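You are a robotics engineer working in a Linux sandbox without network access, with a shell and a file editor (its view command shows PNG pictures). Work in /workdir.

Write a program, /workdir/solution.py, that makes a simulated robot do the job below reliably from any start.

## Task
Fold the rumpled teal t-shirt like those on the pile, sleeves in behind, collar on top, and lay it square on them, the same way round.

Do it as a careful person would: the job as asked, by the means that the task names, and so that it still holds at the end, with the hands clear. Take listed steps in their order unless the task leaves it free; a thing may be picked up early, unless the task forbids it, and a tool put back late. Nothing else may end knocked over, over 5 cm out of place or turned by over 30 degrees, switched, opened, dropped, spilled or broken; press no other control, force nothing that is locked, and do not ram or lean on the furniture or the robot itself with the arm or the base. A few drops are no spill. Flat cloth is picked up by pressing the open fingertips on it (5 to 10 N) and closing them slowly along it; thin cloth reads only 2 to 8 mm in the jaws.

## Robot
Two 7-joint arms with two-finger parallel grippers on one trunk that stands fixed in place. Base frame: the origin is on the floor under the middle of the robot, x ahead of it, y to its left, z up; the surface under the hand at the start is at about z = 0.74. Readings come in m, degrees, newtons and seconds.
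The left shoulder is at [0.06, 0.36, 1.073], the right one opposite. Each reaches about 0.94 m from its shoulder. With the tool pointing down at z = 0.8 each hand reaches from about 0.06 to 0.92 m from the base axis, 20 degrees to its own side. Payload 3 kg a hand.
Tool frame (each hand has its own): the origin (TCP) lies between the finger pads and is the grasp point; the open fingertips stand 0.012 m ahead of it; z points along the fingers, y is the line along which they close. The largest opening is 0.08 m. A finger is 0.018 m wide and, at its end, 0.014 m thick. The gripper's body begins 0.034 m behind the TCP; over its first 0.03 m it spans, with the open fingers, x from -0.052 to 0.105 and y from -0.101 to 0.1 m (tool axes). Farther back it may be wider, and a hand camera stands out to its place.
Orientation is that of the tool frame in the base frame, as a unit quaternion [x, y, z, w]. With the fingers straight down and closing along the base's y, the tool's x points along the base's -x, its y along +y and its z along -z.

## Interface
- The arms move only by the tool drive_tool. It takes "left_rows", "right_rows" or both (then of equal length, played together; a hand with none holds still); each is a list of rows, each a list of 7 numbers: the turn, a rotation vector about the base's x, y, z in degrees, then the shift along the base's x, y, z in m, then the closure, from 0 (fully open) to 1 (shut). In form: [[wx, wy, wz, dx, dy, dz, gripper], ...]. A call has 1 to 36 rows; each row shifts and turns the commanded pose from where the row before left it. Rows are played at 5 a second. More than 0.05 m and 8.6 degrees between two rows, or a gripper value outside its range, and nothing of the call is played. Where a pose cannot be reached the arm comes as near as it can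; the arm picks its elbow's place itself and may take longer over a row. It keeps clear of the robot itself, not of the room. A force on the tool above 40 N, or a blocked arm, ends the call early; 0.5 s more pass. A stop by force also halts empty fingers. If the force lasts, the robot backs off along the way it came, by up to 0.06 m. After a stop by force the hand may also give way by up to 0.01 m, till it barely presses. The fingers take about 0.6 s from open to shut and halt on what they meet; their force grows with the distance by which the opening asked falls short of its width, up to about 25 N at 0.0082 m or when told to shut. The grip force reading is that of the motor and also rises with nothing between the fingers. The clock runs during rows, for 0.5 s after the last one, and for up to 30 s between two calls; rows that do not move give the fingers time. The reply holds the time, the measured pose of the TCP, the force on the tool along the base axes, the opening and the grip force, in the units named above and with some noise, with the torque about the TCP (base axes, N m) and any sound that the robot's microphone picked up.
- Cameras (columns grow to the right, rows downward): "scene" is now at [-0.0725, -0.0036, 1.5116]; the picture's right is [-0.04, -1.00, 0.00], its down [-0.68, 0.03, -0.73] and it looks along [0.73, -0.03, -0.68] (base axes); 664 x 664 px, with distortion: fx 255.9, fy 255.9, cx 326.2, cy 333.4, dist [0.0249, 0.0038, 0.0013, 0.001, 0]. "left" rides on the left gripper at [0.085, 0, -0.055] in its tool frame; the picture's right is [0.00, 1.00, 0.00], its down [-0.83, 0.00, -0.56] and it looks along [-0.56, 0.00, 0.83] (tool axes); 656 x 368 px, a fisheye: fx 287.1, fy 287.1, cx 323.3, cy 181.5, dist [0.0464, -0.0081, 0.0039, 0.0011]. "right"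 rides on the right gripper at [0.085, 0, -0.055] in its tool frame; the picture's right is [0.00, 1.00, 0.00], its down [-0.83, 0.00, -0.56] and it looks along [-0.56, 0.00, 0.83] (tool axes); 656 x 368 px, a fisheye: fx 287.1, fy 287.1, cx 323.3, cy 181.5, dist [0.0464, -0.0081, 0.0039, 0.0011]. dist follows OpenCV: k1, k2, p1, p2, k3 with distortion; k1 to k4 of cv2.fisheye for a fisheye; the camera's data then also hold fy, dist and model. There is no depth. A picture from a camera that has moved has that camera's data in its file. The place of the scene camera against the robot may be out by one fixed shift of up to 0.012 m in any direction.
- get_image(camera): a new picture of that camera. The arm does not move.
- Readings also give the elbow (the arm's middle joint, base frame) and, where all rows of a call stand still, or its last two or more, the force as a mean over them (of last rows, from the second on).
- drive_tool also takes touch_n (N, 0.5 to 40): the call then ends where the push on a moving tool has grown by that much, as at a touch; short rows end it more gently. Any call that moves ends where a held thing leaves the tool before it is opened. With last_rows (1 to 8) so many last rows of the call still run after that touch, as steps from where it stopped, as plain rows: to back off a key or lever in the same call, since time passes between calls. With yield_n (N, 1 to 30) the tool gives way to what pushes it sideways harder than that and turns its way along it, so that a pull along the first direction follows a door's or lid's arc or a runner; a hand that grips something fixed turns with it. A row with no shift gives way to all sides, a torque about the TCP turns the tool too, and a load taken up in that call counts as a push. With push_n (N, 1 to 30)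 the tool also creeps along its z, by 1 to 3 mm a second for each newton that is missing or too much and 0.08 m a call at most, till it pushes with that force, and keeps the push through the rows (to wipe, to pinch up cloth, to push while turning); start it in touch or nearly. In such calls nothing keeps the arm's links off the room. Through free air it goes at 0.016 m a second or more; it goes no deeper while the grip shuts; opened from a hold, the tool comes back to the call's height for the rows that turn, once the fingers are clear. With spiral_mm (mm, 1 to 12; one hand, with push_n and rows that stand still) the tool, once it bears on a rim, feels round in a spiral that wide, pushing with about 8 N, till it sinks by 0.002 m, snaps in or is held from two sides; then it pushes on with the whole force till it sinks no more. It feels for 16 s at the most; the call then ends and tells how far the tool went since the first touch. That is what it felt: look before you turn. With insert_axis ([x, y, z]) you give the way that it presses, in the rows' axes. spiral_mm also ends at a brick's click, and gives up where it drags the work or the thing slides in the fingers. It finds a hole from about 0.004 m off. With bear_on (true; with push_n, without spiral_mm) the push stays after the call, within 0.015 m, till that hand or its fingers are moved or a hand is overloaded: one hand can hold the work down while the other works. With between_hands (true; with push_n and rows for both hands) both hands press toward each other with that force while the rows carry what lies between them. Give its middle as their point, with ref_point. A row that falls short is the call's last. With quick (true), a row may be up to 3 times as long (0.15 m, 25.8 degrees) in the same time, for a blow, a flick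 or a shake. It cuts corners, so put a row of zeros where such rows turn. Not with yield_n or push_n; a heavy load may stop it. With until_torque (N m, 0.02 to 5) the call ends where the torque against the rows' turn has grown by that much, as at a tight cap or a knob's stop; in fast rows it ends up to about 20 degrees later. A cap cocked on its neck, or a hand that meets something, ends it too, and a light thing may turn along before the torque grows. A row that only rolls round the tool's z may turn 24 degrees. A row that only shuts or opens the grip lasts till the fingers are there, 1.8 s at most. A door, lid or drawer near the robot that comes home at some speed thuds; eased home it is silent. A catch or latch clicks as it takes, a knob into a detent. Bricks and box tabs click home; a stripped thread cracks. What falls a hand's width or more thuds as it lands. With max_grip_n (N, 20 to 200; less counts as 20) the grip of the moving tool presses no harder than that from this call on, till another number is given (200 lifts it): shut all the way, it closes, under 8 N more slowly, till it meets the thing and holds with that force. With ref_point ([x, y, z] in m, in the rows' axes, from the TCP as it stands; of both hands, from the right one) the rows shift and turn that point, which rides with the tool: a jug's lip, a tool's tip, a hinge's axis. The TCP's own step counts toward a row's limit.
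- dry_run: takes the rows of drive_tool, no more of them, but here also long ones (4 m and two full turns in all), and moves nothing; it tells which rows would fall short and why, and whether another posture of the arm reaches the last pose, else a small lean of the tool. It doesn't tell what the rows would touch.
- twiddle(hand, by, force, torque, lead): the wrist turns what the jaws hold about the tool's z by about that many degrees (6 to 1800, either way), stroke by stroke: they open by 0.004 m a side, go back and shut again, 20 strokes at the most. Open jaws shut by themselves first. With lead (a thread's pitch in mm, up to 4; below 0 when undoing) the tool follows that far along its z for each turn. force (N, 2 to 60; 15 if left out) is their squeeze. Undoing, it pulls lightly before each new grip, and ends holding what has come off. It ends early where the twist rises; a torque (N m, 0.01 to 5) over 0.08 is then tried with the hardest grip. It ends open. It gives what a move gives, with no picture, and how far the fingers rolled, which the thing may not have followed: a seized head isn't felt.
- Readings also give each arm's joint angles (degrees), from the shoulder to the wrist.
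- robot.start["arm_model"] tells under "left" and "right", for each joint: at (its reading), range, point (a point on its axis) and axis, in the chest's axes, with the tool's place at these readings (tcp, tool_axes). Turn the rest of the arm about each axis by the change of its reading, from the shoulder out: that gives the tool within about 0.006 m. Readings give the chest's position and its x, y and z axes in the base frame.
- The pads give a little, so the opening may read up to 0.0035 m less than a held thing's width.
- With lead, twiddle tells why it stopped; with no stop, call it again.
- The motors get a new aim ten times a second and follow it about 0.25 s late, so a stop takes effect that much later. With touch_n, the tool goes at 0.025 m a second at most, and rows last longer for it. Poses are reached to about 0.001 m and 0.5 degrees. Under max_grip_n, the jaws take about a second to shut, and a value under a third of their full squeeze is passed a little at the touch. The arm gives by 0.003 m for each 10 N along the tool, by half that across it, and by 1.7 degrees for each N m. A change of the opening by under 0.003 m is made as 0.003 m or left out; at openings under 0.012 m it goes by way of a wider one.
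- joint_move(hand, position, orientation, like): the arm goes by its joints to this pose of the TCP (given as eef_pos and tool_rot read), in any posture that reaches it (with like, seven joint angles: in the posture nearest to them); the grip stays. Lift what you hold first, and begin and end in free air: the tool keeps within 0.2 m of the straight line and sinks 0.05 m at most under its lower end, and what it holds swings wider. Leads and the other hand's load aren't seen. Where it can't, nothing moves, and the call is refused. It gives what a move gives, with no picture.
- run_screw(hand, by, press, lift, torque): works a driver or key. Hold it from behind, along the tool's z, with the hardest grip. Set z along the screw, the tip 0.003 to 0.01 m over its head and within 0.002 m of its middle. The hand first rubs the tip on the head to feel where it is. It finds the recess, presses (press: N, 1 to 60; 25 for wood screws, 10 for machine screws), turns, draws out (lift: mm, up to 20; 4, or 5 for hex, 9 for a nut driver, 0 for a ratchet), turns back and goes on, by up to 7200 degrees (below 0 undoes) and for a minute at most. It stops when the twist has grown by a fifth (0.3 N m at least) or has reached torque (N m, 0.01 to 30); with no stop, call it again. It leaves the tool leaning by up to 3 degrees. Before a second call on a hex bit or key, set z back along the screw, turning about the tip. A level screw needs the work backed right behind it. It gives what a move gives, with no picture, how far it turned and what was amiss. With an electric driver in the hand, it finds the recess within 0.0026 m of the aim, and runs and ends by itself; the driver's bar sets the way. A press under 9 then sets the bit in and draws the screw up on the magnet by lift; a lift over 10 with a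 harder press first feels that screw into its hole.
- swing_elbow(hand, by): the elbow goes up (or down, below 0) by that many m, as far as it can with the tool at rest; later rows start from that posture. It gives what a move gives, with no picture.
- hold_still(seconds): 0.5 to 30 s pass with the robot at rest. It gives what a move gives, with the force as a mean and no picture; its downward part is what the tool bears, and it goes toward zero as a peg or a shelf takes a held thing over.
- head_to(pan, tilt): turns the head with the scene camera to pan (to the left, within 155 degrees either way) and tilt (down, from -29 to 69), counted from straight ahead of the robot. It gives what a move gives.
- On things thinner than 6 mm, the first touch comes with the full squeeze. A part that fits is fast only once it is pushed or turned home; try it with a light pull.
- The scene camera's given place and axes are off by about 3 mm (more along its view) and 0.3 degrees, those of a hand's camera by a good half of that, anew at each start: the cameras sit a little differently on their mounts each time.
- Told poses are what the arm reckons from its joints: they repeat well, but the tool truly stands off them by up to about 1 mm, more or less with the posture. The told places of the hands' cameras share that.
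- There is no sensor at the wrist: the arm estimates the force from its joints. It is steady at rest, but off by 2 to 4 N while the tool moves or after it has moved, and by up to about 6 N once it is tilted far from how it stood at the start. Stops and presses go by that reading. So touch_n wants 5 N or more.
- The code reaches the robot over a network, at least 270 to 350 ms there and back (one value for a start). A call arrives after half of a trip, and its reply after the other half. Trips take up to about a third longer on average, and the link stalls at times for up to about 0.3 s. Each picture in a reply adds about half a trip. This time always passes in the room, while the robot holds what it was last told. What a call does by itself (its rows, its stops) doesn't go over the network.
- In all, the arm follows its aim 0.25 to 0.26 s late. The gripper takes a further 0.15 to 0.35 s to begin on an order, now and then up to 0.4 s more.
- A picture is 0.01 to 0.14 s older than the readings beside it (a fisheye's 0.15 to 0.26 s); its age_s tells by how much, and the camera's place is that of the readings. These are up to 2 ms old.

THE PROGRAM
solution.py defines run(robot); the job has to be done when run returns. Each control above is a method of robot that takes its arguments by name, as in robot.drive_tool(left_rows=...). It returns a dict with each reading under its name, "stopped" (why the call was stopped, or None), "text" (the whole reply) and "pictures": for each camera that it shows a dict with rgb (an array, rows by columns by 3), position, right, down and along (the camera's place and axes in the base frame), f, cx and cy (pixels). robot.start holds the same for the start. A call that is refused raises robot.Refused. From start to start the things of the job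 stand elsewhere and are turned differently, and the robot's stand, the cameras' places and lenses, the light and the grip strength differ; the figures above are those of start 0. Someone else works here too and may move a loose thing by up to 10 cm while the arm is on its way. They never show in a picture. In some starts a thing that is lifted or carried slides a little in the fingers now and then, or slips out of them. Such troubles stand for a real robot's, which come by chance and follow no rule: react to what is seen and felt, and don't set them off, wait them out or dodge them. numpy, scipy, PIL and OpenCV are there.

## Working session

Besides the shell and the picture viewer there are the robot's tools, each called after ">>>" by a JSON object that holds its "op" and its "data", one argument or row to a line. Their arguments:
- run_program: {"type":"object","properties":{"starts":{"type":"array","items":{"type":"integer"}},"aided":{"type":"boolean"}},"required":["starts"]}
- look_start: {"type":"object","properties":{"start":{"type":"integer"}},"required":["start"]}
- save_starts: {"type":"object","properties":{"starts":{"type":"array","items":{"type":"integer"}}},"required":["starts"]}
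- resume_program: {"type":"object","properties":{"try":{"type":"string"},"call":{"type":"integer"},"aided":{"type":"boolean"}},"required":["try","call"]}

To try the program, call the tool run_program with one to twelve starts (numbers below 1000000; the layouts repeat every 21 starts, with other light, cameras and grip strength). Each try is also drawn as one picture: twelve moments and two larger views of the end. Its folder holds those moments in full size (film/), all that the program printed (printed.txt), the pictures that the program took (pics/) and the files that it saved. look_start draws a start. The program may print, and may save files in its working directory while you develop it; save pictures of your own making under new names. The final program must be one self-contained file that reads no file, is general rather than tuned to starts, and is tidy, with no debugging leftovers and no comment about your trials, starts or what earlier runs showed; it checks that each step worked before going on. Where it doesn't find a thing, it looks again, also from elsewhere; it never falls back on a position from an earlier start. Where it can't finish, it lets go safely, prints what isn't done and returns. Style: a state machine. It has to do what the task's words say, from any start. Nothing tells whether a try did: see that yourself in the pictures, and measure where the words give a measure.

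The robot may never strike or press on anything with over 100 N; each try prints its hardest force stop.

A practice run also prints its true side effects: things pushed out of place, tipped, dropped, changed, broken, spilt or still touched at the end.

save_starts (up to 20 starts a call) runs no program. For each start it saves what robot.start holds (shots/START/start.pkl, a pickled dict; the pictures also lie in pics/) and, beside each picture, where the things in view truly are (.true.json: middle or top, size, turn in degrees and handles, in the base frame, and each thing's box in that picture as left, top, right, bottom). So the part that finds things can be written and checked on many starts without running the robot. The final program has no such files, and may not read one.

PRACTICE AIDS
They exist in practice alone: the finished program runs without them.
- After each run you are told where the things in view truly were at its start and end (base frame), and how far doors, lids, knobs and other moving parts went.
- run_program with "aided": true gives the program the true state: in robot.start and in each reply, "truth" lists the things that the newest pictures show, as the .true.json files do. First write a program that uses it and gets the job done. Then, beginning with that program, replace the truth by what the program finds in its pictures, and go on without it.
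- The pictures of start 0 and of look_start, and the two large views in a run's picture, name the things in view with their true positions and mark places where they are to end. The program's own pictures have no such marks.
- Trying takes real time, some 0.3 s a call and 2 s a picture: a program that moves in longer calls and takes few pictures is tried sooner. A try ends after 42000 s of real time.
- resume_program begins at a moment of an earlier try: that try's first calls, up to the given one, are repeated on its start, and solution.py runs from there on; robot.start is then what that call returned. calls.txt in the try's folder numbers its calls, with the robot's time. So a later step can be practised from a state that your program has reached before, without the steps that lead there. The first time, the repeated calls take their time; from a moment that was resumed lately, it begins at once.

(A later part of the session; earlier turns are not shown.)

>>> {"op": "run_program", "data": {
  "starts": [0,1,2,3,4,5,6,7,8,9,10,11],
  "aided": true
}}

```text
start 0: the program ran to its end; ended at 215 s after 91 calls; force stops 0; side effects: none; picture: runs/015_start0/film.png
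truly, at the start (base frame, m): teal school t-shirt middle [0.711, 0.084, 0.766], its own corners (two of the hem, then the upper outer ends) [[0.727, 0.074, 0.741], [0.704, 0.137, 0.741], [0.689, 0.176, 0.745], [0.763, 0.0, 0.741]], the middle of its top edge [0.731, 0.197, 0.741], 24% lying open; suede brush middle [0.583, -0.375, 0.76], turned 0.0 degrees; folded school t-shirt middle [0.801, 0.487, 0.771], turned -89.0 degrees; folded school t-shirt middle [0.799, 0.49, 0.75], turned -91.0 degrees; dubbin pot middle [0.533, -0.47, 0.762], turned -80.0 degrees
truly, at the end (base frame, m): teal school t-shirt middle [0.805, 0.483, 0.802], its own corners (two of the hem, then the upper outer ends) [[0.815, 0.549, 0.792], [0.856, 0.476, 0.791], [0.924, 0.506, 0.776], [0.863, 0.45, 0.794]], the middle of its top edge [0.899, 0.46, 0.787], 25% lying open; dubbin pot middle [0.533, -0.47, 0.762], turned -80.0 degrees; small brown carton left bottom flap middle [0.541, -0.645, 0.748], turned to 0.0 degrees (shut 90.0, open 0.0); bootlace box middle [0.633, -0.47, 0.755], turned -5.0 degrees; suede brush middle [0.583, -0.375, 0.76], turned 0.0 degrees; small brown carton front bottom flap middle [0.537, -0.68, 0.742], turned to 0.0 degrees (shut 90.0, open 0.0); small brown carton left wall middle [0.623, -0.645, 0.748], turned to 2.0 degrees (shut 90.0, open 0.0); small brown carton middle [0.623, -0.68, 0.742], turned -90.0 degrees; small brown carton left top flap middle [0.705, -0.645, 0.748], turned to 0.0 degrees (shut 90.0, open 0.0); small brown carton front top flap middle [0.709, -0.68, 0.742], turned to 0.0 degrees (shut 90.0, open 0.0); small brown carton back bottom flap middle [0.537, -0.82, 0.751], turned to 0.0 degrees (shut 90.0, open 0.0); label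 feeder middle [0.794, -0.44, 0.777], turned -90.0 degrees; small brown carton back wall middle [0.623, -0.82, 0.751], turned to 178.0 degrees (shut 90.0, open 0.0)
truly, parts that move: small brown carton left bottom flap turns from 90 (shut) to 0 (open) degrees: 0 at the start, 0 to 0 on the way, 0 at the end; small brown carton left wall turns from 90 (shut) to 0 (open) degrees: 2 at the start, 2 to 2 on the way, 2 at the end; small brown carton front bottom flap turns from 90 (shut) to 0 (open) degrees: 0 at the start, 0 to 0 on the way, 0 at the end; small brown carton left top flap turns from 90 (shut) to 0 (open) degrees: 0 at the start, 0 to 0 on the way, 0 at the end; small brown carton front top flap turns from 90 (shut) to 0 (open) degrees: 0 at the start, 0 to 0 on the way, 0 at the end; small brown carton back bottom flap turns from 90 (shut) to 0 (open) degrees: 0 at the start, 0 to 0 on the way, 0 at the end; small brown carton back wall turns from 90 (shut) to 0 (open) degrees: 178 at the start, 178 to 178 on the way, 178 at the end

start 1: the program ran to its end; ended at 188 s after 76 calls; force stops 0; side effects: none; picture: runs/015_start1/film.png
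truly, at the start (base frame, m): teal school t-shirt middle [0.69, 0.098, 0.766], its own corners (two of the hem, then the upper outer ends) [[0.703, 0.085, 0.741], [0.696, 0.151, 0.741], [0.691, 0.193, 0.745], [0.72, 0.004, 0.741]], the middle of its top edge [0.737, 0.203, 0.741], 24% lying open; suede brush middle [0.533, -0.325, 0.76], turned 0.0 degrees; dubbin pot middle [0.483, -0.42, 0.762], turned -80.0 degrees; bootlace box middle [0.583, -0.42, 0.755], turned -5.0 degrees; label feeder middle [0.744, -0.39, 0.777], turned -90.0 degrees
truly, at the end (base frame, m): teal school t-shirt middle [0.742, 0.504, 0.792], its own corners (two of the hem, then the upper outer ends) [[0.642, 0.456, 0.801], [0.681, 0.384, 0.75], [0.791, 0.594, 0.788], [0.804, 0.526, 0.789]], the middle of its top edge [0.869, 0.521, 0.781], 34% lying open; dubbin pot middle [0.483, -0.42, 0.762], turned -80.0 degrees; small brown carton left bottom flap middle [0.49, -0.595, 0.748], turned to 0.0 degrees (shut 90.0, open 0.0); small brown carton front bottom flap middle [0.486, -0.63, 0.742], turned to 0.0 degrees (shut 90.0, open 0.0); small brown carton left wall middle [0.573, -0.595, 0.748], turned to 2.0 degrees (shut 90.0, open 0.0); bootlace box middle [0.583, -0.42, 0.755], turned -5.0 degrees; small brown carton middle [0.573, -0.63, 0.742], turned -90.0 degrees; suede brush middle [0.533, -0.325, 0.76], turned 0.0 degrees; small brown carton left top flap middle [0.655, -0.595, 0.748], turned to 0.0 degrees (shut 90.0, open 0.0); small brown carton back bottom flap middle [0.486, -0.77, 0.751], turned to 0.0 degrees (shut 90.0, open 0.0); small brown carton front top flap middle [0.659, -0.63, 0.742], turned to 0.0 degrees (shut 90.0, open 0.0); small brown carton back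 wall middle [0.573, -0.77, 0.751], turned to 178.0 degrees (shut 90.0, open 0.0); label feeder middle [0.744, -0.39, 0.777], turned -90.0 degrees; small brown carton back top flap middle [0.659, -0.77, 0.751], turned to 0.0 degrees (shut 90.0, open 0.0)
truly, parts that move: small brown carton left bottom flap turns from 90 (shut) to 0 (open) degrees: 0 at the start, 0 to 0 on the way, 0 at the end; small brown carton left wall turns from 90 (shut) to 0 (open) degrees: 2 at the start, 2 to 2 on the way, 2 at the end; small brown carton front bottom flap turns from 90 (shut) to 0 (open) degrees: 0 at the start, 0 to 0 on the way, 0 at the end; small brown carton left top flap turns from 90 (shut) to 0 (open) degrees: 0 at the start, 0 to 0 on the way, 0 at the end; small brown carton front top flap turns from 90 (shut) to 0 (open) degrees: 0 at the start, 0 to 0 on the way, 0 at the end; small brown carton back bottom flap turns from 90 (shut) to 0 (open) degrees: 0 at the start, 0 to 0 on the way, 0 at the end; small brown carton back wall turns from 90 (shut) to 0 (open) degrees: 178 at the start, 178 to 178 on the way, 178 at the end; small brown carton back top flap turns from 90 (shut) to 0 (open) degrees: 0 at the start, 0 to 0 on the way, 0 at the end

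start 2: the program ran to its end; ended at 232 s after 93 calls; force stops 0; side effects: none; picture: runs/015_start2/film.png
truly, at the start (base frame, m): teal school t-shirt middle [0.709, -0.014, 0.766], its own corners (two of the hem, then the upper outer ends) [[0.724, -0.025, 0.741], [0.707, 0.04, 0.741], [0.695, 0.08, 0.745], [0.753, -0.102, 0.741]], the middle of its top edge [0.739, 0.097, 0.741], 24% lying open; suede brush middle [0.533, -0.425, 0.76], turned 0.0 degrees; folded school t-shirt middle [0.751, 0.437, 0.771], turned -89.0 degrees; label feeder middle [0.744, -0.49, 0.777], turned -90.0 degrees; folded school t-shirt middle [0.749, 0.44, 0.75], turned -91.0 degrees; bootlace box middle [0.583, -0.52, 0.755], turned -5.0 degrees
truly, at the end (base frame, m): teal school t-shirt middle [0.779, -0.008, 0.746], its own corners (two of the hem, then the upper outer ends) [[0.623, 0.122, 0.75], [0.867, 0.255, 0.751], [0.668, 0.001, 0.742], [0.658, -0.186, 0.75]], the middle of its top edge [0.833, -0.196, 0.742], 60% lying open; suede brush middle [0.533, -0.425, 0.76], turned 0.0 degrees; dubbin pot middle [0.483, -0.52, 0.762], turned -80.0 degrees; bootlace box middle [0.583, -0.52, 0.755], turned -5.0 degrees; label feeder middle [0.744, -0.49, 0.777], turned -90.0 degrees; small brown carton left bottom flap middle [0.49, -0.695, 0.748], turned to 0.0 degrees (shut 90.0, open 0.0); small brown carton left wall middle [0.573, -0.695, 0.748], turned to 2.0 degrees (shut 90.0, open 0.0)
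truly, parts that move: small brown carton left bottom flap turns from 90 (shut) to 0 (open) degrees: 0 at the start, 0 to 0 on the way, 0 at the end; small brown carton left wall turns from 90 (shut) to 0 (open) degrees: 2 at the start, 2 to 2 on the way, 2 at the end

start 3: the program ran to its end; ended at 186 s after 70 calls; force stops 0; side effects: none; picture: runs/015_start3/film.png
truly, at the start (base frame, m): teal school t-shirt middle [0.695, 0.164, 0.766], its own corners (two of the hem, then the upper outer ends) [[0.714, 0.165, 0.741], [0.66, 0.204, 0.741], [0.625, 0.228, 0.745], [0.785, 0.124, 0.741]], the middle of its top edge [0.648, 0.269, 0.741], 24% lying open; suede brush middle [0.533, -0.325, 0.76], turned 0.0 degrees; dubbin pot middle [0.483, -0.42, 0.762], turned -80.0 degrees; folded school t-shirt middle [0.751, 0.537, 0.771], turned -89.0 degrees; bootlace box middle [0.583, -0.42, 0.755], turned -5.0 degrees; folded school t-shirt middle [0.749, 0.54, 0.75], turned -91.0 degrees; label feeder middle [0.744, -0.39, 0.777], turned -90.0 degrees
truly, at the end (base frame, m): teal school t-shirt middle [0.79, 0.021, 0.747], its own corners (two of the hem, then the upper outer ends) [[0.65, 0.029, 0.746], [0.824, -0.154, 0.743], [0.63, -0.118, 0.744], [0.879, 0.286, 0.749]], the middle of its top edge [0.697, 0.125, 0.742], 54% lying open; suede brush middle [0.533, -0.325, 0.76], turned 0.0 degrees; dubbin pot middle [0.483, -0.42, 0.762], turned -80.0 degrees; bootlace box middle [0.583, -0.42, 0.755], turned -5.0 degrees; label feeder middle [0.744, -0.39, 0.777], turned -90.0 degrees; small brown carton left bottom flap middle [0.49, -0.595, 0.748], turned to 0.0 degrees (shut 90.0, open 0.0); small brown carton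 left wall middle [0.573, -0.595, 0.748], turned to 2.0 degrees (shut 90.0, open 0.0); small brown carton front bottom flap middle [0.486, -0.63, 0.742], turned to 0.0 degrees (shut 90.0, open 0.0); small brown carton left top flap middle [0.655, -0.595, 0.748], turned to 0.0 degrees (shut 90.0, open 0.0); small brown carton middle [0.573, -0.63, 0.742], turned -90.0 degrees; small brown carton front top flap middle [0.659, -0.63, 0.742], turned to 0.0 degrees (shut 90.0, open 0.0)
truly, parts that move: small brown carton left bottom flap turns from 90 (shut) to 0 (open) degrees: 0 at the start, 0 to 0 on the way, 0 at the end; small brown carton left wall turns from 90 (shut) to 0 (open) degrees: 2 at the start, 2 to 2 on the way, 2 at the end; small brown carton front bottom flap turns from 90 (shut) to 0 (open) degrees: 0 at the start, 0 to 0 on the way, 0 at the end; small brown carton left top flap turns from 90 (shut) to 0 (open) degrees: 0 at the start, 0 to 0 on the way, 0 at the end; small brown carton front top flap turns from 90 (shut) to 0 (open) degrees: 0 at the start, 0 to 0 on the way, 0 at the end

start 4: the program ran to its end; ended at 209 s after 83 calls; force stops 0; side effects: none; picture: runs/015_start4/film.png
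truly, at the start (base frame, m): teal school t-shirt middle [0.669, 0.072, 0.766], its own corners (two of the hem, then the upper outer ends) [[0.683, 0.059, 0.741], [0.675, 0.125, 0.741], [0.669, 0.167, 0.745], [0.701, -0.021, 0.741]], the middle of its top edge [0.714, 0.178, 0.741], 24% lying open; suede brush middle [0.533, -0.325, 0.76], turned 0.0 degrees; label feeder middle [0.744, -0.39, 0.777], turned -90.0 degrees; bootlace box middle [0.583, -0.42, 0.755], turned -5.0 degrees; dubbin pot middle [0.483, -0.42, 0.762], turned -80.0 degrees
truly, at the end (base frame, m): teal school t-shirt middle [0.783, 0.036, 0.745], its own corners (two of the hem, then the upper outer ends) [[0.884, 0.309, 0.751], [0.687, 0.07, 0.75], [0.823, -0.222, 0.754], [0.591, 0.157, 0.747]], the middle of its top edge [0.675, -0.088, 0.742], 64% lying open; suede brush middle [0.533, -0.325, 0.76], turned 0.0 degrees; dubbin pot middle [0.483, -0.42, 0.762], turned -80.0 degrees; bootlace box middle [0.583, -0.42, 0.755], turned -5.0 degrees; label feeder middle [0.744, -0.39, 0.777], turned -90.0 degrees; small brown carton left bottom flap middle [0.49, -0.595, 0.748], turned to 0.0 degrees (shut 90.0, open 0.0); small brown carton left wall middle [0.573, -0.595, 0.748], turned to 2.0 degrees (shut 90.0, open 0.0); small brown carton front bottom flap middle [0.486, -0.63, 0.742], turned to 0.0 degrees (shut 90.0, open 0.0); small brown carton left top flap middle [0.655, -0.595, 0.748], turned to 0.0 degrees (shut 90.0, open 0.0); small brown carton middle [0.573, -0.63, 0.742], turned -90.0 degrees; small brown carton front top flap middle [0.659, -0.63, 0.742], turned to 0.0 degrees (shut 90.0, open 0.0)
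truly, parts that move: small brown carton left bottom flap turns from 90 (shut) to 0 (open) degrees: 0 at the start, 0 to 0 on the way, 0 at the end; small brown carton left wall turns from 90 (shut) to 0 (open) degrees: 2 at the start, 2 to 2 on the way, 2 at the end; small brown carton front bottom flap turns from 90 (shut) to 0 (open) degrees: 0 at the start, 0 to 0 on the way, 0 at the end; small brown carton left top flap turns from 90 (shut) to 0 (open) degrees: 0 at the start, 0 to 0 on the way, 0 at the end; small brown carton front top flap turns from 90 (shut) to 0 (open) degrees: 0 at the start, 0 to 0 on the way, 0 at the end

start 5: the program ran to its end; ended at 213 s after 90 calls; force stops 0; side effects: none; picture: runs/015_start5/film.png
truly, at the start (base frame, m): teal school t-shirt middle [0.658, 0.116, 0.766], its own corners (two of the hem, then the upper outer ends) [[0.676, 0.11, 0.741], [0.64, 0.166, 0.741], [0.616, 0.201, 0.745], [0.727, 0.045, 0.741]], the middle of its top edge [0.653, 0.231, 0.741], 24% lying open; folded school t-shirt middle [0.751, 0.487, 0.771], turned -89.0 degrees; suede brush middle [0.533, -0.375, 0.76], turned 0.0 degrees; folded school t-shirt middle [0.749, 0.49, 0.75], turned -91.0 degrees; dubbin pot middle [0.483, -0.47, 0.762], turned -80.0 degrees; bootlace box middle [0.583, -0.47, 0.755], turned -5.0 degrees; label feeder middle [0.744, -0.44, 0.777], turned -90.0 degrees
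truly, at the end (base frame, m): teal school t-shirt middle [0.761, 0.479, 0.802], its own corners (two of the hem, then the upper outer ends) [[0.789, 0.489, 0.783], [0.823, 0.432, 0.791], [0.853, 0.524, 0.783], [0.833, 0.444, 0.794]], the middle of its top edge [0.854, 0.461, 0.798], 21% lying open; dubbin pot middle [0.483, -0.47, 0.762], turned -80.0 degrees; small brown carton left bottom flap middle [0.49, -0.645, 0.748], turned to 0.0 degrees (shut 90.0, open 0.0); bootlace box middle [0.583, -0.47, 0.755], turned -5.0 degrees; suede brush middle [0.533, -0.375, 0.76], turned 0.0 degrees; small brown carton front bottom flap middle [0.486, -0.68, 0.742], turned to 0.0 degrees (shut 90.0, open 0.0); small brown carton left wall middle [0.573, -0.645, 0.748], turned to 2.0 degrees (shut 90.0, open 0.0); small brown carton middle [0.573, -0.68, 0.742], turned -90.0 degrees; small brown carton left top flap middle [0.655, -0.645, 0.748], turned to 0.0 degrees (shut 90.0, open 0.0); small brown carton front top flap middle [0.659, -0.68, 0.742], turned to 0.0 degrees (shut 90.0, open 0.0); small brown carton back bottom flap middle [0.486, -0.82, 0.751], turned to 0.0 degrees (shut 90.0, open 0.0); label feeder middle [0.744, -0.44, 0.777], turned -90.0 degrees; small brown carton back wall middle [0.573, -0.82, 0.751], turned to 178.0 degrees (shut 90.0, open 0.0)
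truly, parts that move: small brown carton left bottom flap turns from 90 (shut) to 0 (open) degrees: 0 at the start, 0 to 0 on the way, 0 at the end; small brown carton left wall turns from 90 (shut) to 0 (open) degrees: 2 at the start, 2 to 2 on the way, 2 at the end; small brown carton left top flap turns from 90 (shut) to 0 (open) degrees: 0 at the start, 0 to 0 on the way, 0 at the end; small brown carton front bottom flap turns from 90 (shut) to 0 (open) degrees: 0 at the start, 0 to 0 on the way, 0 at the end; small brown carton front top flap turns from 90 (shut) to 0 (open) degrees: 0 at the start, 0 to 0 on the way, 0 at the end; small brown carton back bottom flap turns from 90 (shut) to 0 (open) degrees: 0 at the start, 0 to 0 on the way, 0 at the end; small brown carton back wall turns from 90 (shut) to 0 (open) degrees: 178 at the start, 178 to 178 on the way, 178 at the end

start 6: the program ran to its end; ended at 168 s after 70 calls; force stops 0; side effects: none; picture: runs/015_start6/film.png
truly, at the start (base frame, m): teal school t-shirt middle [0.727, 0.164, 0.766], its own corners (two of the hem, then the upper outer ends) [[0.744, 0.157, 0.741], [0.714, 0.216, 0.741], [0.695, 0.254, 0.745], [0.788, 0.087, 0.741]], the middle of its top edge [0.734, 0.279, 0.741], 24% lying open; suede brush middle [0.583, -0.325, 0.76], turned 0.0 degrees; label feeder middle [0.794, -0.39, 0.777], turned -90.0 degrees; bootlace box middle [0.633, -0.42, 0.755], turned -5.0 degrees; folded school t-shirt middle [0.801, 0.537, 0.771], turned -89.0 degrees; dubbin pot middle [0.533, -0.42, 0.762], turned -80.0 degrees
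truly, at the end (base frame, m): teal school t-shirt middle [0.777, 0.078, 0.746], its own corners (two of the hem, then the upper outer ends) [[0.666, -0.153, 0.751], [0.841, -0.13, 0.755], [0.756, 0.178, 0.75], [0.557, 0.184, 0.741]], the middle of its top edge [0.808, 0.265, 0.742], 74% lying open; suede brush middle [0.583, -0.325, 0.76], turned 0.0 degrees; dubbin pot middle [0.533, -0.42, 0.762], turned -80.0 degrees; bootlace box middle [0.633, -0.42, 0.755], turned -5.0 degrees; label feeder middle [0.794, -0.39, 0.777], turned -90.0 degrees; small brown carton left bottom flap middle [0.541, -0.595, 0.748], turned to 0.0 degrees (shut 90.0, open 0.0); small brown carton left wall middle [0.623, -0.595, 0.748], turned to 2.0 degrees (shut 90.0, open 0.0); small brown carton front bottom flap middle [0.537, -0.63, 0.742], turned to 0.0 degrees (shut 90.0, open 0.0); small brown carton left top flap middle [0.705, -0.595, 0.748], turned to 0.0 degrees (shut 90.0, open 0.0); small brown carton middle [0.623, -0.63, 0.742], turned -90.0 degrees; small brown carton front top flap middle [0.709, -0.63, 0.742], turned to 0.0 degrees (shut 90.0, open 0.0)
truly, parts that move: small brown carton left bottom flap turns from 90 (shut) to 0 (open) degrees: 0 at the start, 0 to 0 on the way, 0 at the end; small brown carton left wall turns from 90 (shut) to 0 (open) degrees: 2 at the start, 2 to 2 on the way, 2 at the end; small brown carton front bottom flap turns from 90 (shut) to 0 (open) degrees: 0 at the start, 0 to 0 on the way, 0 at the end; small brown carton left top flap turns from 90 (shut) to 0 (open) degrees: 0 at the start, 0 to 0 on the way, 0 at the end; small brown carton front top flap turns from 90 (shut) to 0 (open) degrees: 0 at the start, 0 to 0 on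 the way, 0 at the end

start 7: the program ran to its end; ended at 179 s after 71 calls; force stops 0; side effects: none; picture: runs/015_start7/film.png
truly, at the start (base frame, m): teal school t-shirt middle [0.712, -0.005, 0.766], its own corners (two of the hem, then the upper outer ends) [[0.73, -0.011, 0.741], [0.693, 0.045, 0.741], [0.669, 0.08, 0.745], [0.782, -0.075, 0.741]], the middle of its top edge [0.705, 0.11, 0.741], 24% lying open; suede brush middle [0.583, -0.425, 0.76], turned 0.0 degrees; folded school t-shirt middle [0.801, 0.437, 0.771], turned -89.0 degrees; dubbin pot middle [0.533, -0.52, 0.762], turned -80.0 degrees; bootlace box middle [0.633, -0.52, 0.755], turned -5.0 degrees; folded school t-shirt middle [0.799, 0.44, 0.75], turned -91.0 degrees; label feeder middle [0.794, -0.49, 0.777], turned -90.0 degrees
truly, at the end (base frame, m): teal school t-shirt middle [0.788, 0.032, 0.746], its own corners (two of the hem, then the upper outer ends) [[0.862, -0.227, 0.75], [0.693, -0.028, 0.747], [0.877, 0.247, 0.755], [0.602, -0.076, 0.748]], the middle of its top edge [0.685, 0.171, 0.742], 60% lying open; suede brush middle [0.583, -0.425, 0.76], turned 0.0 degrees; dubbin pot middle [0.533, -0.52, 0.762], turned -80.0 degrees; bootlace box middle [0.633, -0.52, 0.755], turned -5.0 degrees; label feeder middle [0.794, -0.49, 0.777], turned -90.0 degrees; small brown carton left bottom flap middle [0.54, -0.695, 0.748], turned to 0.0 degrees (shut 90.0, open 0.0); small brown carton left wall middle [0.623, -0.695, 0.748], turned to 2.0 degrees (shut 90.0, open 0.0)
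truly, parts that move: small brown carton left bottom flap turns from 90 (shut) to 0 (open) degrees: 0 at the start, 0 to 0 on the way, 0 at the end; small brown carton left wall turns from 90 (shut) to 0 (open) degrees: 2 at the start, 2 to 2 on the way, 2 at the end

start 8: the program ran to its end; ended at 151 s after 62 calls; force stops 0; side effects: none; picture: runs/015_start8/film.png
truly, at the start (base frame, m): teal school t-shirt middle [0.687, -0.037, 0.766], its own corners (two of the hem, then the upper outer ends) [[0.703, -0.047, 0.741], [0.679, 0.016, 0.741], [0.663, 0.055, 0.745], [0.74, -0.12, 0.741]], the middle of its top edge [0.704, 0.076, 0.741], 24% lying open; suede brush middle [0.533, -0.425, 0.76], turned 0.0 degrees; folded school t-shirt middle [0.751, 0.437, 0.771], turned -89.0 degrees; folded school t-shirt middle [0.749, 0.44, 0.75], turned -91.0 degrees; bootlace box middle [0.583, -0.52, 0.755], turned -5.0 degrees; dubbin pot middle [0.483, -0.52, 0.762], turned -80.0 degrees; label feeder middle [0.744, -0.49, 0.777], turned -90.0 degrees
truly, at the end (base frame, m): teal school t-shirt middle [0.77, 0.028, 0.747], its own corners (two of the hem, then the upper outer ends) [[0.852, 0.124, 0.753], [0.703, 0.208, 0.769], [0.562, -0.044, 0.741], [0.72, -0.122, 0.754]], the middle of its top edge [0.8, -0.155, 0.742], 59% lying open; suede brush middle [0.533, -0.425, 0.76], turned 0.0 degrees; dubbin pot middle [0.483, -0.52, 0.762], turned -80.0 degrees; bootlace box middle [0.583, -0.52, 0.755], turned -5.0 degrees; label feeder middle [0.744, -0.49, 0.777], turned -90.0 degrees; small brown carton left bottom flap middle [0.49, -0.695, 0.748], turned to 0.0 degrees (shut 90.0, open 0.0); small brown carton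 left wall middle [0.573, -0.695, 0.748], turned to 2.0 degrees (shut 90.0, open 0.0)
truly, parts that move: small brown carton left bottom flap turns from 90 (shut) to 0 (open) degrees: 0 at the start, 0 to 0 on the way, 0 at the end; small brown carton left wall turns from 90 (shut) to 0 (open) degrees: 2 at the start, 2 to 2 on the way, 2 at the end

start 9: the program ran to its end; ended at 210 s after 84 calls; force stops 0; side effects: none; picture: runs/015_start9/film.png
truly, at the start (base frame, m): teal school t-shirt middle [0.655, 0.017, 0.766], its own corners (two of the hem, then the upper outer ends) [[0.673, 0.013, 0.741], [0.631, 0.065, 0.741], [0.604, 0.097, 0.745], [0.731, -0.046, 0.741]], the middle of its top edge [0.637, 0.131, 0.741], 24% lying open; folded school t-shirt middle [0.751, 0.437, 0.771], turned -89.0 degrees; suede brush middle [0.533, -0.425, 0.76], turned 0.0 degrees; folded school t-shirt middle [0.749, 0.44, 0.75], turned -91.0 degrees; dubbin pot middle [0.483, -0.52, 0.762], turned -80.0 degrees; bootlace box middle [0.583, -0.52, 0.755], turned -5.0 degrees
truly, at the end (base frame, m): teal school t-shirt middle [0.815, 0.015, 0.752], its own corners (two of the hem, then the upper outer ends) [[0.839, 0.228, 0.748], [0.657, 0.089, 0.742], [0.756, -0.037, 0.748], [0.711, 0.045, 0.751]], the middle of its top edge [0.841, -0.163, 0.742], 41% lying open; suede brush middle [0.533, -0.425, 0.76], turned 0.0 degrees; dubbin pot middle [0.483, -0.52, 0.762], turned -80.0 degrees; bootlace box middle [0.583, -0.52, 0.755], turned -5.0 degrees; label feeder middle [0.744, -0.49, 0.777], turned -90.0 degrees; small brown carton left bottom flap middle [0.49, -0.695, 0.748], turned to 0.0 degrees (shut 90.0, open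 0.0); small brown carton left wall middle [0.573, -0.695, 0.748], turned to 2.0 degrees (shut 90.0, open 0.0)
truly, parts that move: small brown carton left bottom flap turns from 90 (shut) to 0 (open) degrees: 0 at the start, 0 to 0 on the way, 0 at the end; small brown carton left wall turns from 90 (shut) to 0 (open) degrees: 2 at the start, 2 to 2 on the way, 2 at the end

start 10: the program ran to its end; ended at 163 s after 66 calls; force stops 0; side effects: none; picture: runs/015_start10/film.png
truly, at the start (base frame, m): teal school t-shirt middle [0.711, -0.034, 0.766], its own corners (two of the hem, then the upper outer ends) [[0.726, -0.045, 0.741], [0.711, 0.02, 0.741], [0.7, 0.061, 0.745], [0.753, -0.123, 0.741]], the middle of its top edge [0.744, 0.076, 0.741], 24% lying open; suede brush middle [0.583, -0.425, 0.76], turned 0.0 degrees; label feeder middle [0.794, -0.49, 0.777], turned -90.0 degrees; bootlace box middle [0.633, -0.52, 0.755], turned -5.0 degrees; dubbin pot middle [0.533, -0.52, 0.762], turned -80.0 degrees
truly, at the end (base frame, m): teal school t-shirt middle [0.783, 0.017, 0.745], its own corners (two of the hem, then the upper outer ends) [[0.725, 0.051, 0.75], [0.878, 0.271, 0.747], [0.577, 0.13, 0.747], [0.871, -0.237, 0.747]], the middle of its top edge [0.664, -0.112, 0.742], 70% lying open; suede brush middle [0.583, -0.425, 0.76], turned 0.0 degrees; dubbin pot middle [0.533, -0.52, 0.762], turned -80.0 degrees; bootlace box middle [0.633, -0.52, 0.755], turned -5.0 degrees; label feeder middle [0.794, -0.49, 0.777], turned -90.0 degrees; small brown carton left bottom flap middle [0.54, -0.695, 0.748], turned to 0.0 degrees (shut 90.0, open 0.0); small brown carton left wall middle [0.623, -0.695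, 0.748], turned to 2.0 degrees (shut 90.0, open 0.0)
truly, parts that move: small brown carton left bottom flap turns from 90 (shut) to 0 (open) degrees: 0 at the start, 0 to 0 on the way, 0 at the end; small brown carton left wall turns from 90 (shut) to 0 (open) degrees: 2 at the start, 2 to 2 on the way, 2 at the end

start 11: the program ran to its end; ended at 180 s after 77 calls; force stops 0; side effects: none; picture: runs/015_start11/film.png
truly, at the start (base frame, m): teal school t-shirt middle [0.703, 0.033, 0.766], its own corners (two of the hem, then the upper outer ends) [[0.718, 0.022, 0.741], [0.703, 0.087, 0.741], [0.693, 0.128, 0.745], [0.744, -0.057, 0.741]], the middle of its top edge [0.737, 0.143, 0.741], 24% lying open; suede brush middle [0.583, -0.425, 0.76], turned 0.0 degrees; label feeder middle [0.794, -0.49, 0.777], turned -90.0 degrees; bootlace box middle [0.633, -0.52, 0.755], turned -5.0 degrees; dubbin pot middle [0.533, -0.52, 0.762], turned -80.0 degrees
truly, at the end (base frame, m): teal school t-shirt middle [0.833, 0.089, 0.759], its own corners (two of the hem, then the upper outer ends) [[0.783, 0.003, 0.762], [0.75, 0.018, 0.771], [0.909, 0.127, 0.741], [0.777, 0.253, 0.742]], the middle of its top edge [0.896, 0.194, 0.742], 36% lying open; suede brush middle [0.583, -0.425, 0.76], turned 0.0 degrees; dubbin pot middle [0.533, -0.52, 0.762], turned -80.0 degrees; bootlace box middle [0.633, -0.52, 0.755], turned -5.0 degrees; label feeder middle [0.794, -0.49, 0.777], turned -90.0 degrees; small brown carton left bottom flap middle [0.54, -0.695, 0.748], turned to 0.0 degrees (shut 90.0, open 0.0); small brown carton left wall middle [0.623, -0.695, 0.748], turned to 2.0 degrees (shut 90.0, open 0.0)
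truly, parts that move: small brown carton left bottom flap turns from 90 (shut) to 0 (open) degrees: 0 at the start, 0 to 0 on the way, 0 at the end; small brown carton left wall turns from 90 (shut) to 0 (open) degrees: 2 at the start, 2 to 2 on the way, 2 at the end; small brown carton front bottom flap turns from 90 (shut) to 0 (open) degrees: 0 at the start, 0 to 0 on the way, 0 at the end; small brown carton left top flap turns from 90 (shut) to 0 (open) degrees: 0 at the start, 0 to 0 on the way, 0 at the end; small brown carton front top flap turns from 90 (shut) to 0 (open) degrees: 0 at the start, 0 to 0 on the way, 0 at the end; small brown carton back bottom flap turns from 90 (shut) to 0 (open) degrees: 0 at the start, 0 to 0 on the way, 0 at the end
```

```bash
cd /workdir/dev; cat dig.sh; cat seq.py; sh dig.sh 015 0 1 5
```

```text
# dig.sh run lanes...
r=$1; shift
for k in "$@"; do echo "== $k"; python3 - /workdir/runs/${r}_start$k/log.txt <<'P'
import sys,re
out=[];t='0';pic=''
for l in open(sys.argv[1]):
    l=l.rstrip()
    m=re.match(r'   c\d+ t=([\d.]+)',l)
    if m: t=m.group(1).split('.')[0]; continue
    if l.startswith('   c'): pic=l.split()[0][1:]; continue
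    if re.match(r'state (choose|inspect|survey|trail)|lane|pile|hang|sides \(\)|try|lifted|over|laid|halved',l): continue
    if l.startswith('stage'): l='\n[p%s t%s] '%(pic,t)+l.split(' area')[0][6:]
    if l.startswith('sides'): l='S'
    l=l.replace('state ','>').replace('length ','L').replace('; the commanded pose is now the measured one','')
    l=re.sub(r" yaws \{'left': (\S+), 'right': (\S+)\} sleeve",r' \1 \2',l)
    out.append(l[:210])
print(' '.join(out))
P
done
import sys,glob,re
from cam import *
# usage: seq.py run lanes(comma) pattern [cols] [size]
run=sys.argv[1]; lanes=sys.argv[2].split(','); pat=sys.argv[3]; cols=int(sys.argv[4]) if len(sys.argv)>4 else 4; size=int(sys.argv[5]) if len(sys.argv)>5 else 300
ims=[]
for k in lanes:
    for f in sorted(glob.glob(f'/workdir/runs/{run}_start{k}/p[0-9]*.png')):
        n=os.path.basename(f)[:-4]
        if not re.search(pat,n): continue
        c=load(f)
        if n.endswith('scene'):
            im=cv2.resize(c['rgb'][170:470,130:520],None,fx=2,fy=2,interpolation=cv2.INTER_CUBIC)
        else:
            im=grid(ortho(c,0.745,0.44,1.04,-0.36,0.44,0.001),1.04,0.44,0.001)
            im=np.clip(im*1.0,0,255).astype(np.uint8)
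            for o in c['truth']:
                if 'lies_open' in o:
                    for key,v in o.items():
                        if isinstance(v,list) and v and isinstance(v[0],list) and len(v)==4:
                            for i,p in enumerate(v): cv2.circle(im,(int((0.44-p[1])*1000),int((1.04-p[0])*1000)),5,(255,0,0) if i<2 else (255,0,255),-1)
        im=np.ascontiguousarray(im); cv2.putText(im,f'{k} {n}',(5,im.shape[0]-10),0,0.9,(255,255,255),2); ims.append(im)
save('/workdir/dev/o.png',tile(ims,cols,size)); print(len(ims))
== 0

[p7 t11] loose >take_tip L0.3759 L0.4584 >spread span 0.4584 0.5284 
[p31 t75] spread S >take_side >fold_far_side face up True -90 -70 left 
[p44 t110] loose S >take_side >fold_far_side face up False -90 90 left 
[p57 t141] one side S one side misfit 0.004775 crease [0.099,0.097] wavy 0.006715 hem [0.149,0.438] cuff [0.245,0.111] origin [0.788,0.28] -85.75 >fold_near_side left held [0.326,0.113] flap 0.1365 right held [0.234,0.424] flap 0.05235 
[p65 t162] strip strip centre [0.665,0.081] 90.67 widths [0.168,0.17] L0.4257 wavy 0.01114 skew -9.538 notch 0.02263 >fold_in_half half [0.667,-0.118,0.755,0.666,0.0,0.0,0.035] [0.663,0.274,0.785,0.666,0.325,-27.998,0.0] 
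[p75 t181] packet packet centre [0.662,0.201] 98.3 widths [0.185,0.157] L0.2374 wavy 0.0354 skew 11.4 fill 0.8695 >lay_on_pile ready True 8.297 83.44 >verify
== 1

[p6 t9] loose >take_tip L0.4145 L0.4515 >spread span 0.4515 0.5215 
[p30 t80] spread S >take_side >fold_far_side face up False 70 90 right 
[p43 t111] one side S one side misfit 0.006574 crease [0.076,0.086] wavy 0.005521 hem [0.114,0.424] cuff [0.243,0.121] origin [0.792,-0.18] 92.5 >fold_near_side right held [0.303,0.112] flap 0.1141 left held [0.193,0.4] flap 0.01149 
[p51 t132] strip strip centre [0.624,0.012] -86.99 widths [0.193,0.172] L0.3908 wavy 0.03722 skew 12.35 notch 0.01419 >fold_in_half half [0.615,0.193,0.755,3.006,0.0,0.0,0.035] [0.632,-0.131,0.785,3.006,9.157,18.845,0.0] 
[p60 t149] packet packet centre [0.632,-0.054] -96.68 widths [0.193,0.172] L0.2577 wavy 0.02827 skew -0.804 fill 0.9054 >lay_on_pile ready True -6.678 -81.56 >verify
== 5

[p6 t10] loose >take_tip L0.3908 L0.4652 >spread span 0.4652 0.5295 
[p31 t76] spread S >take_side >fold_far_side face up True -90 -70 left 
[p44 t109] loose S >take_side >fold_far_side face up False -90 90 left 
[p57 t140] one side S one side misfit 0.003793 crease [0.107,0.094] wavy 0.005644 hem [0.148,0.436] cuff [0.247,0.112] origin [0.747,0.276] -85.75 >fold_near_side left held [0.334,0.124] flap 0.1443 right held [0.228,0.429] flap 0.04677 
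[p65 t162] strip strip centre [0.626,0.078] 90.83 widths [0.167,0.163] L0.4286 wavy 0.004604 skew -10.81 notch 0.00968 >fold_in_half half [0.629,-0.122,0.755,0.83,0.0,0.0,0.035] [0.623,0.278,0.785,0.83,0.406,-27.997,0.0] 
[p74 t181] packet packet centre [0.623,0.195] 91.61 widths [0.177,0.162] L0.2104 wavy 0.007115 skew 3.957 fill 0.9357 >lay_on_pile ready True 1.614 90.26 >verify
```

View /workdir/runs/015_start0/film.png

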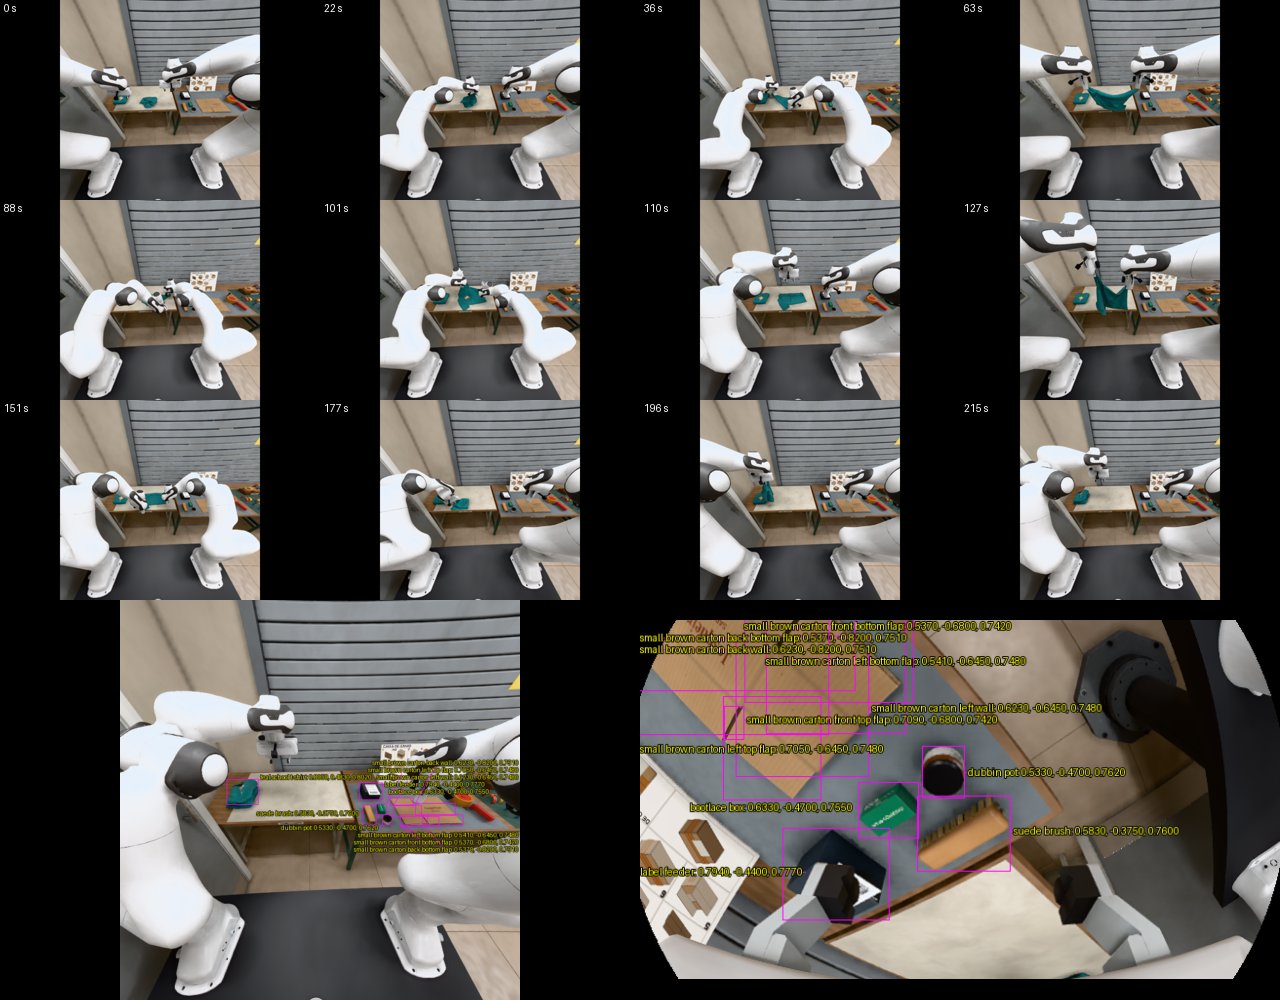

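```bash
cd /workdir/dev; ls ../runs/015_start0/*.png | xargs -n1 basename | tr '\n' ' '; python3 seq.py 015 0,5,1 'oneside|strip|packet' 3 480
```

```text
film.png p002_survey_left.png p005_survey_left.png p007_loose_left.png p013_trail_right.png p021_trail_left.png p031_spread_left.png p039_hang_scene.png p041_hang_scene.png p044_loose_left.png p052_hang_scene.png p054_hang_scene.png p057_oneside_left.png p065_strip_left.png p072_halved_scene.png p075_packet_left.png p082_lifted_scene.png p084_over_scene.png p086_laid_scene.png p089_verify_left.png p091_verify_left.png 9
```

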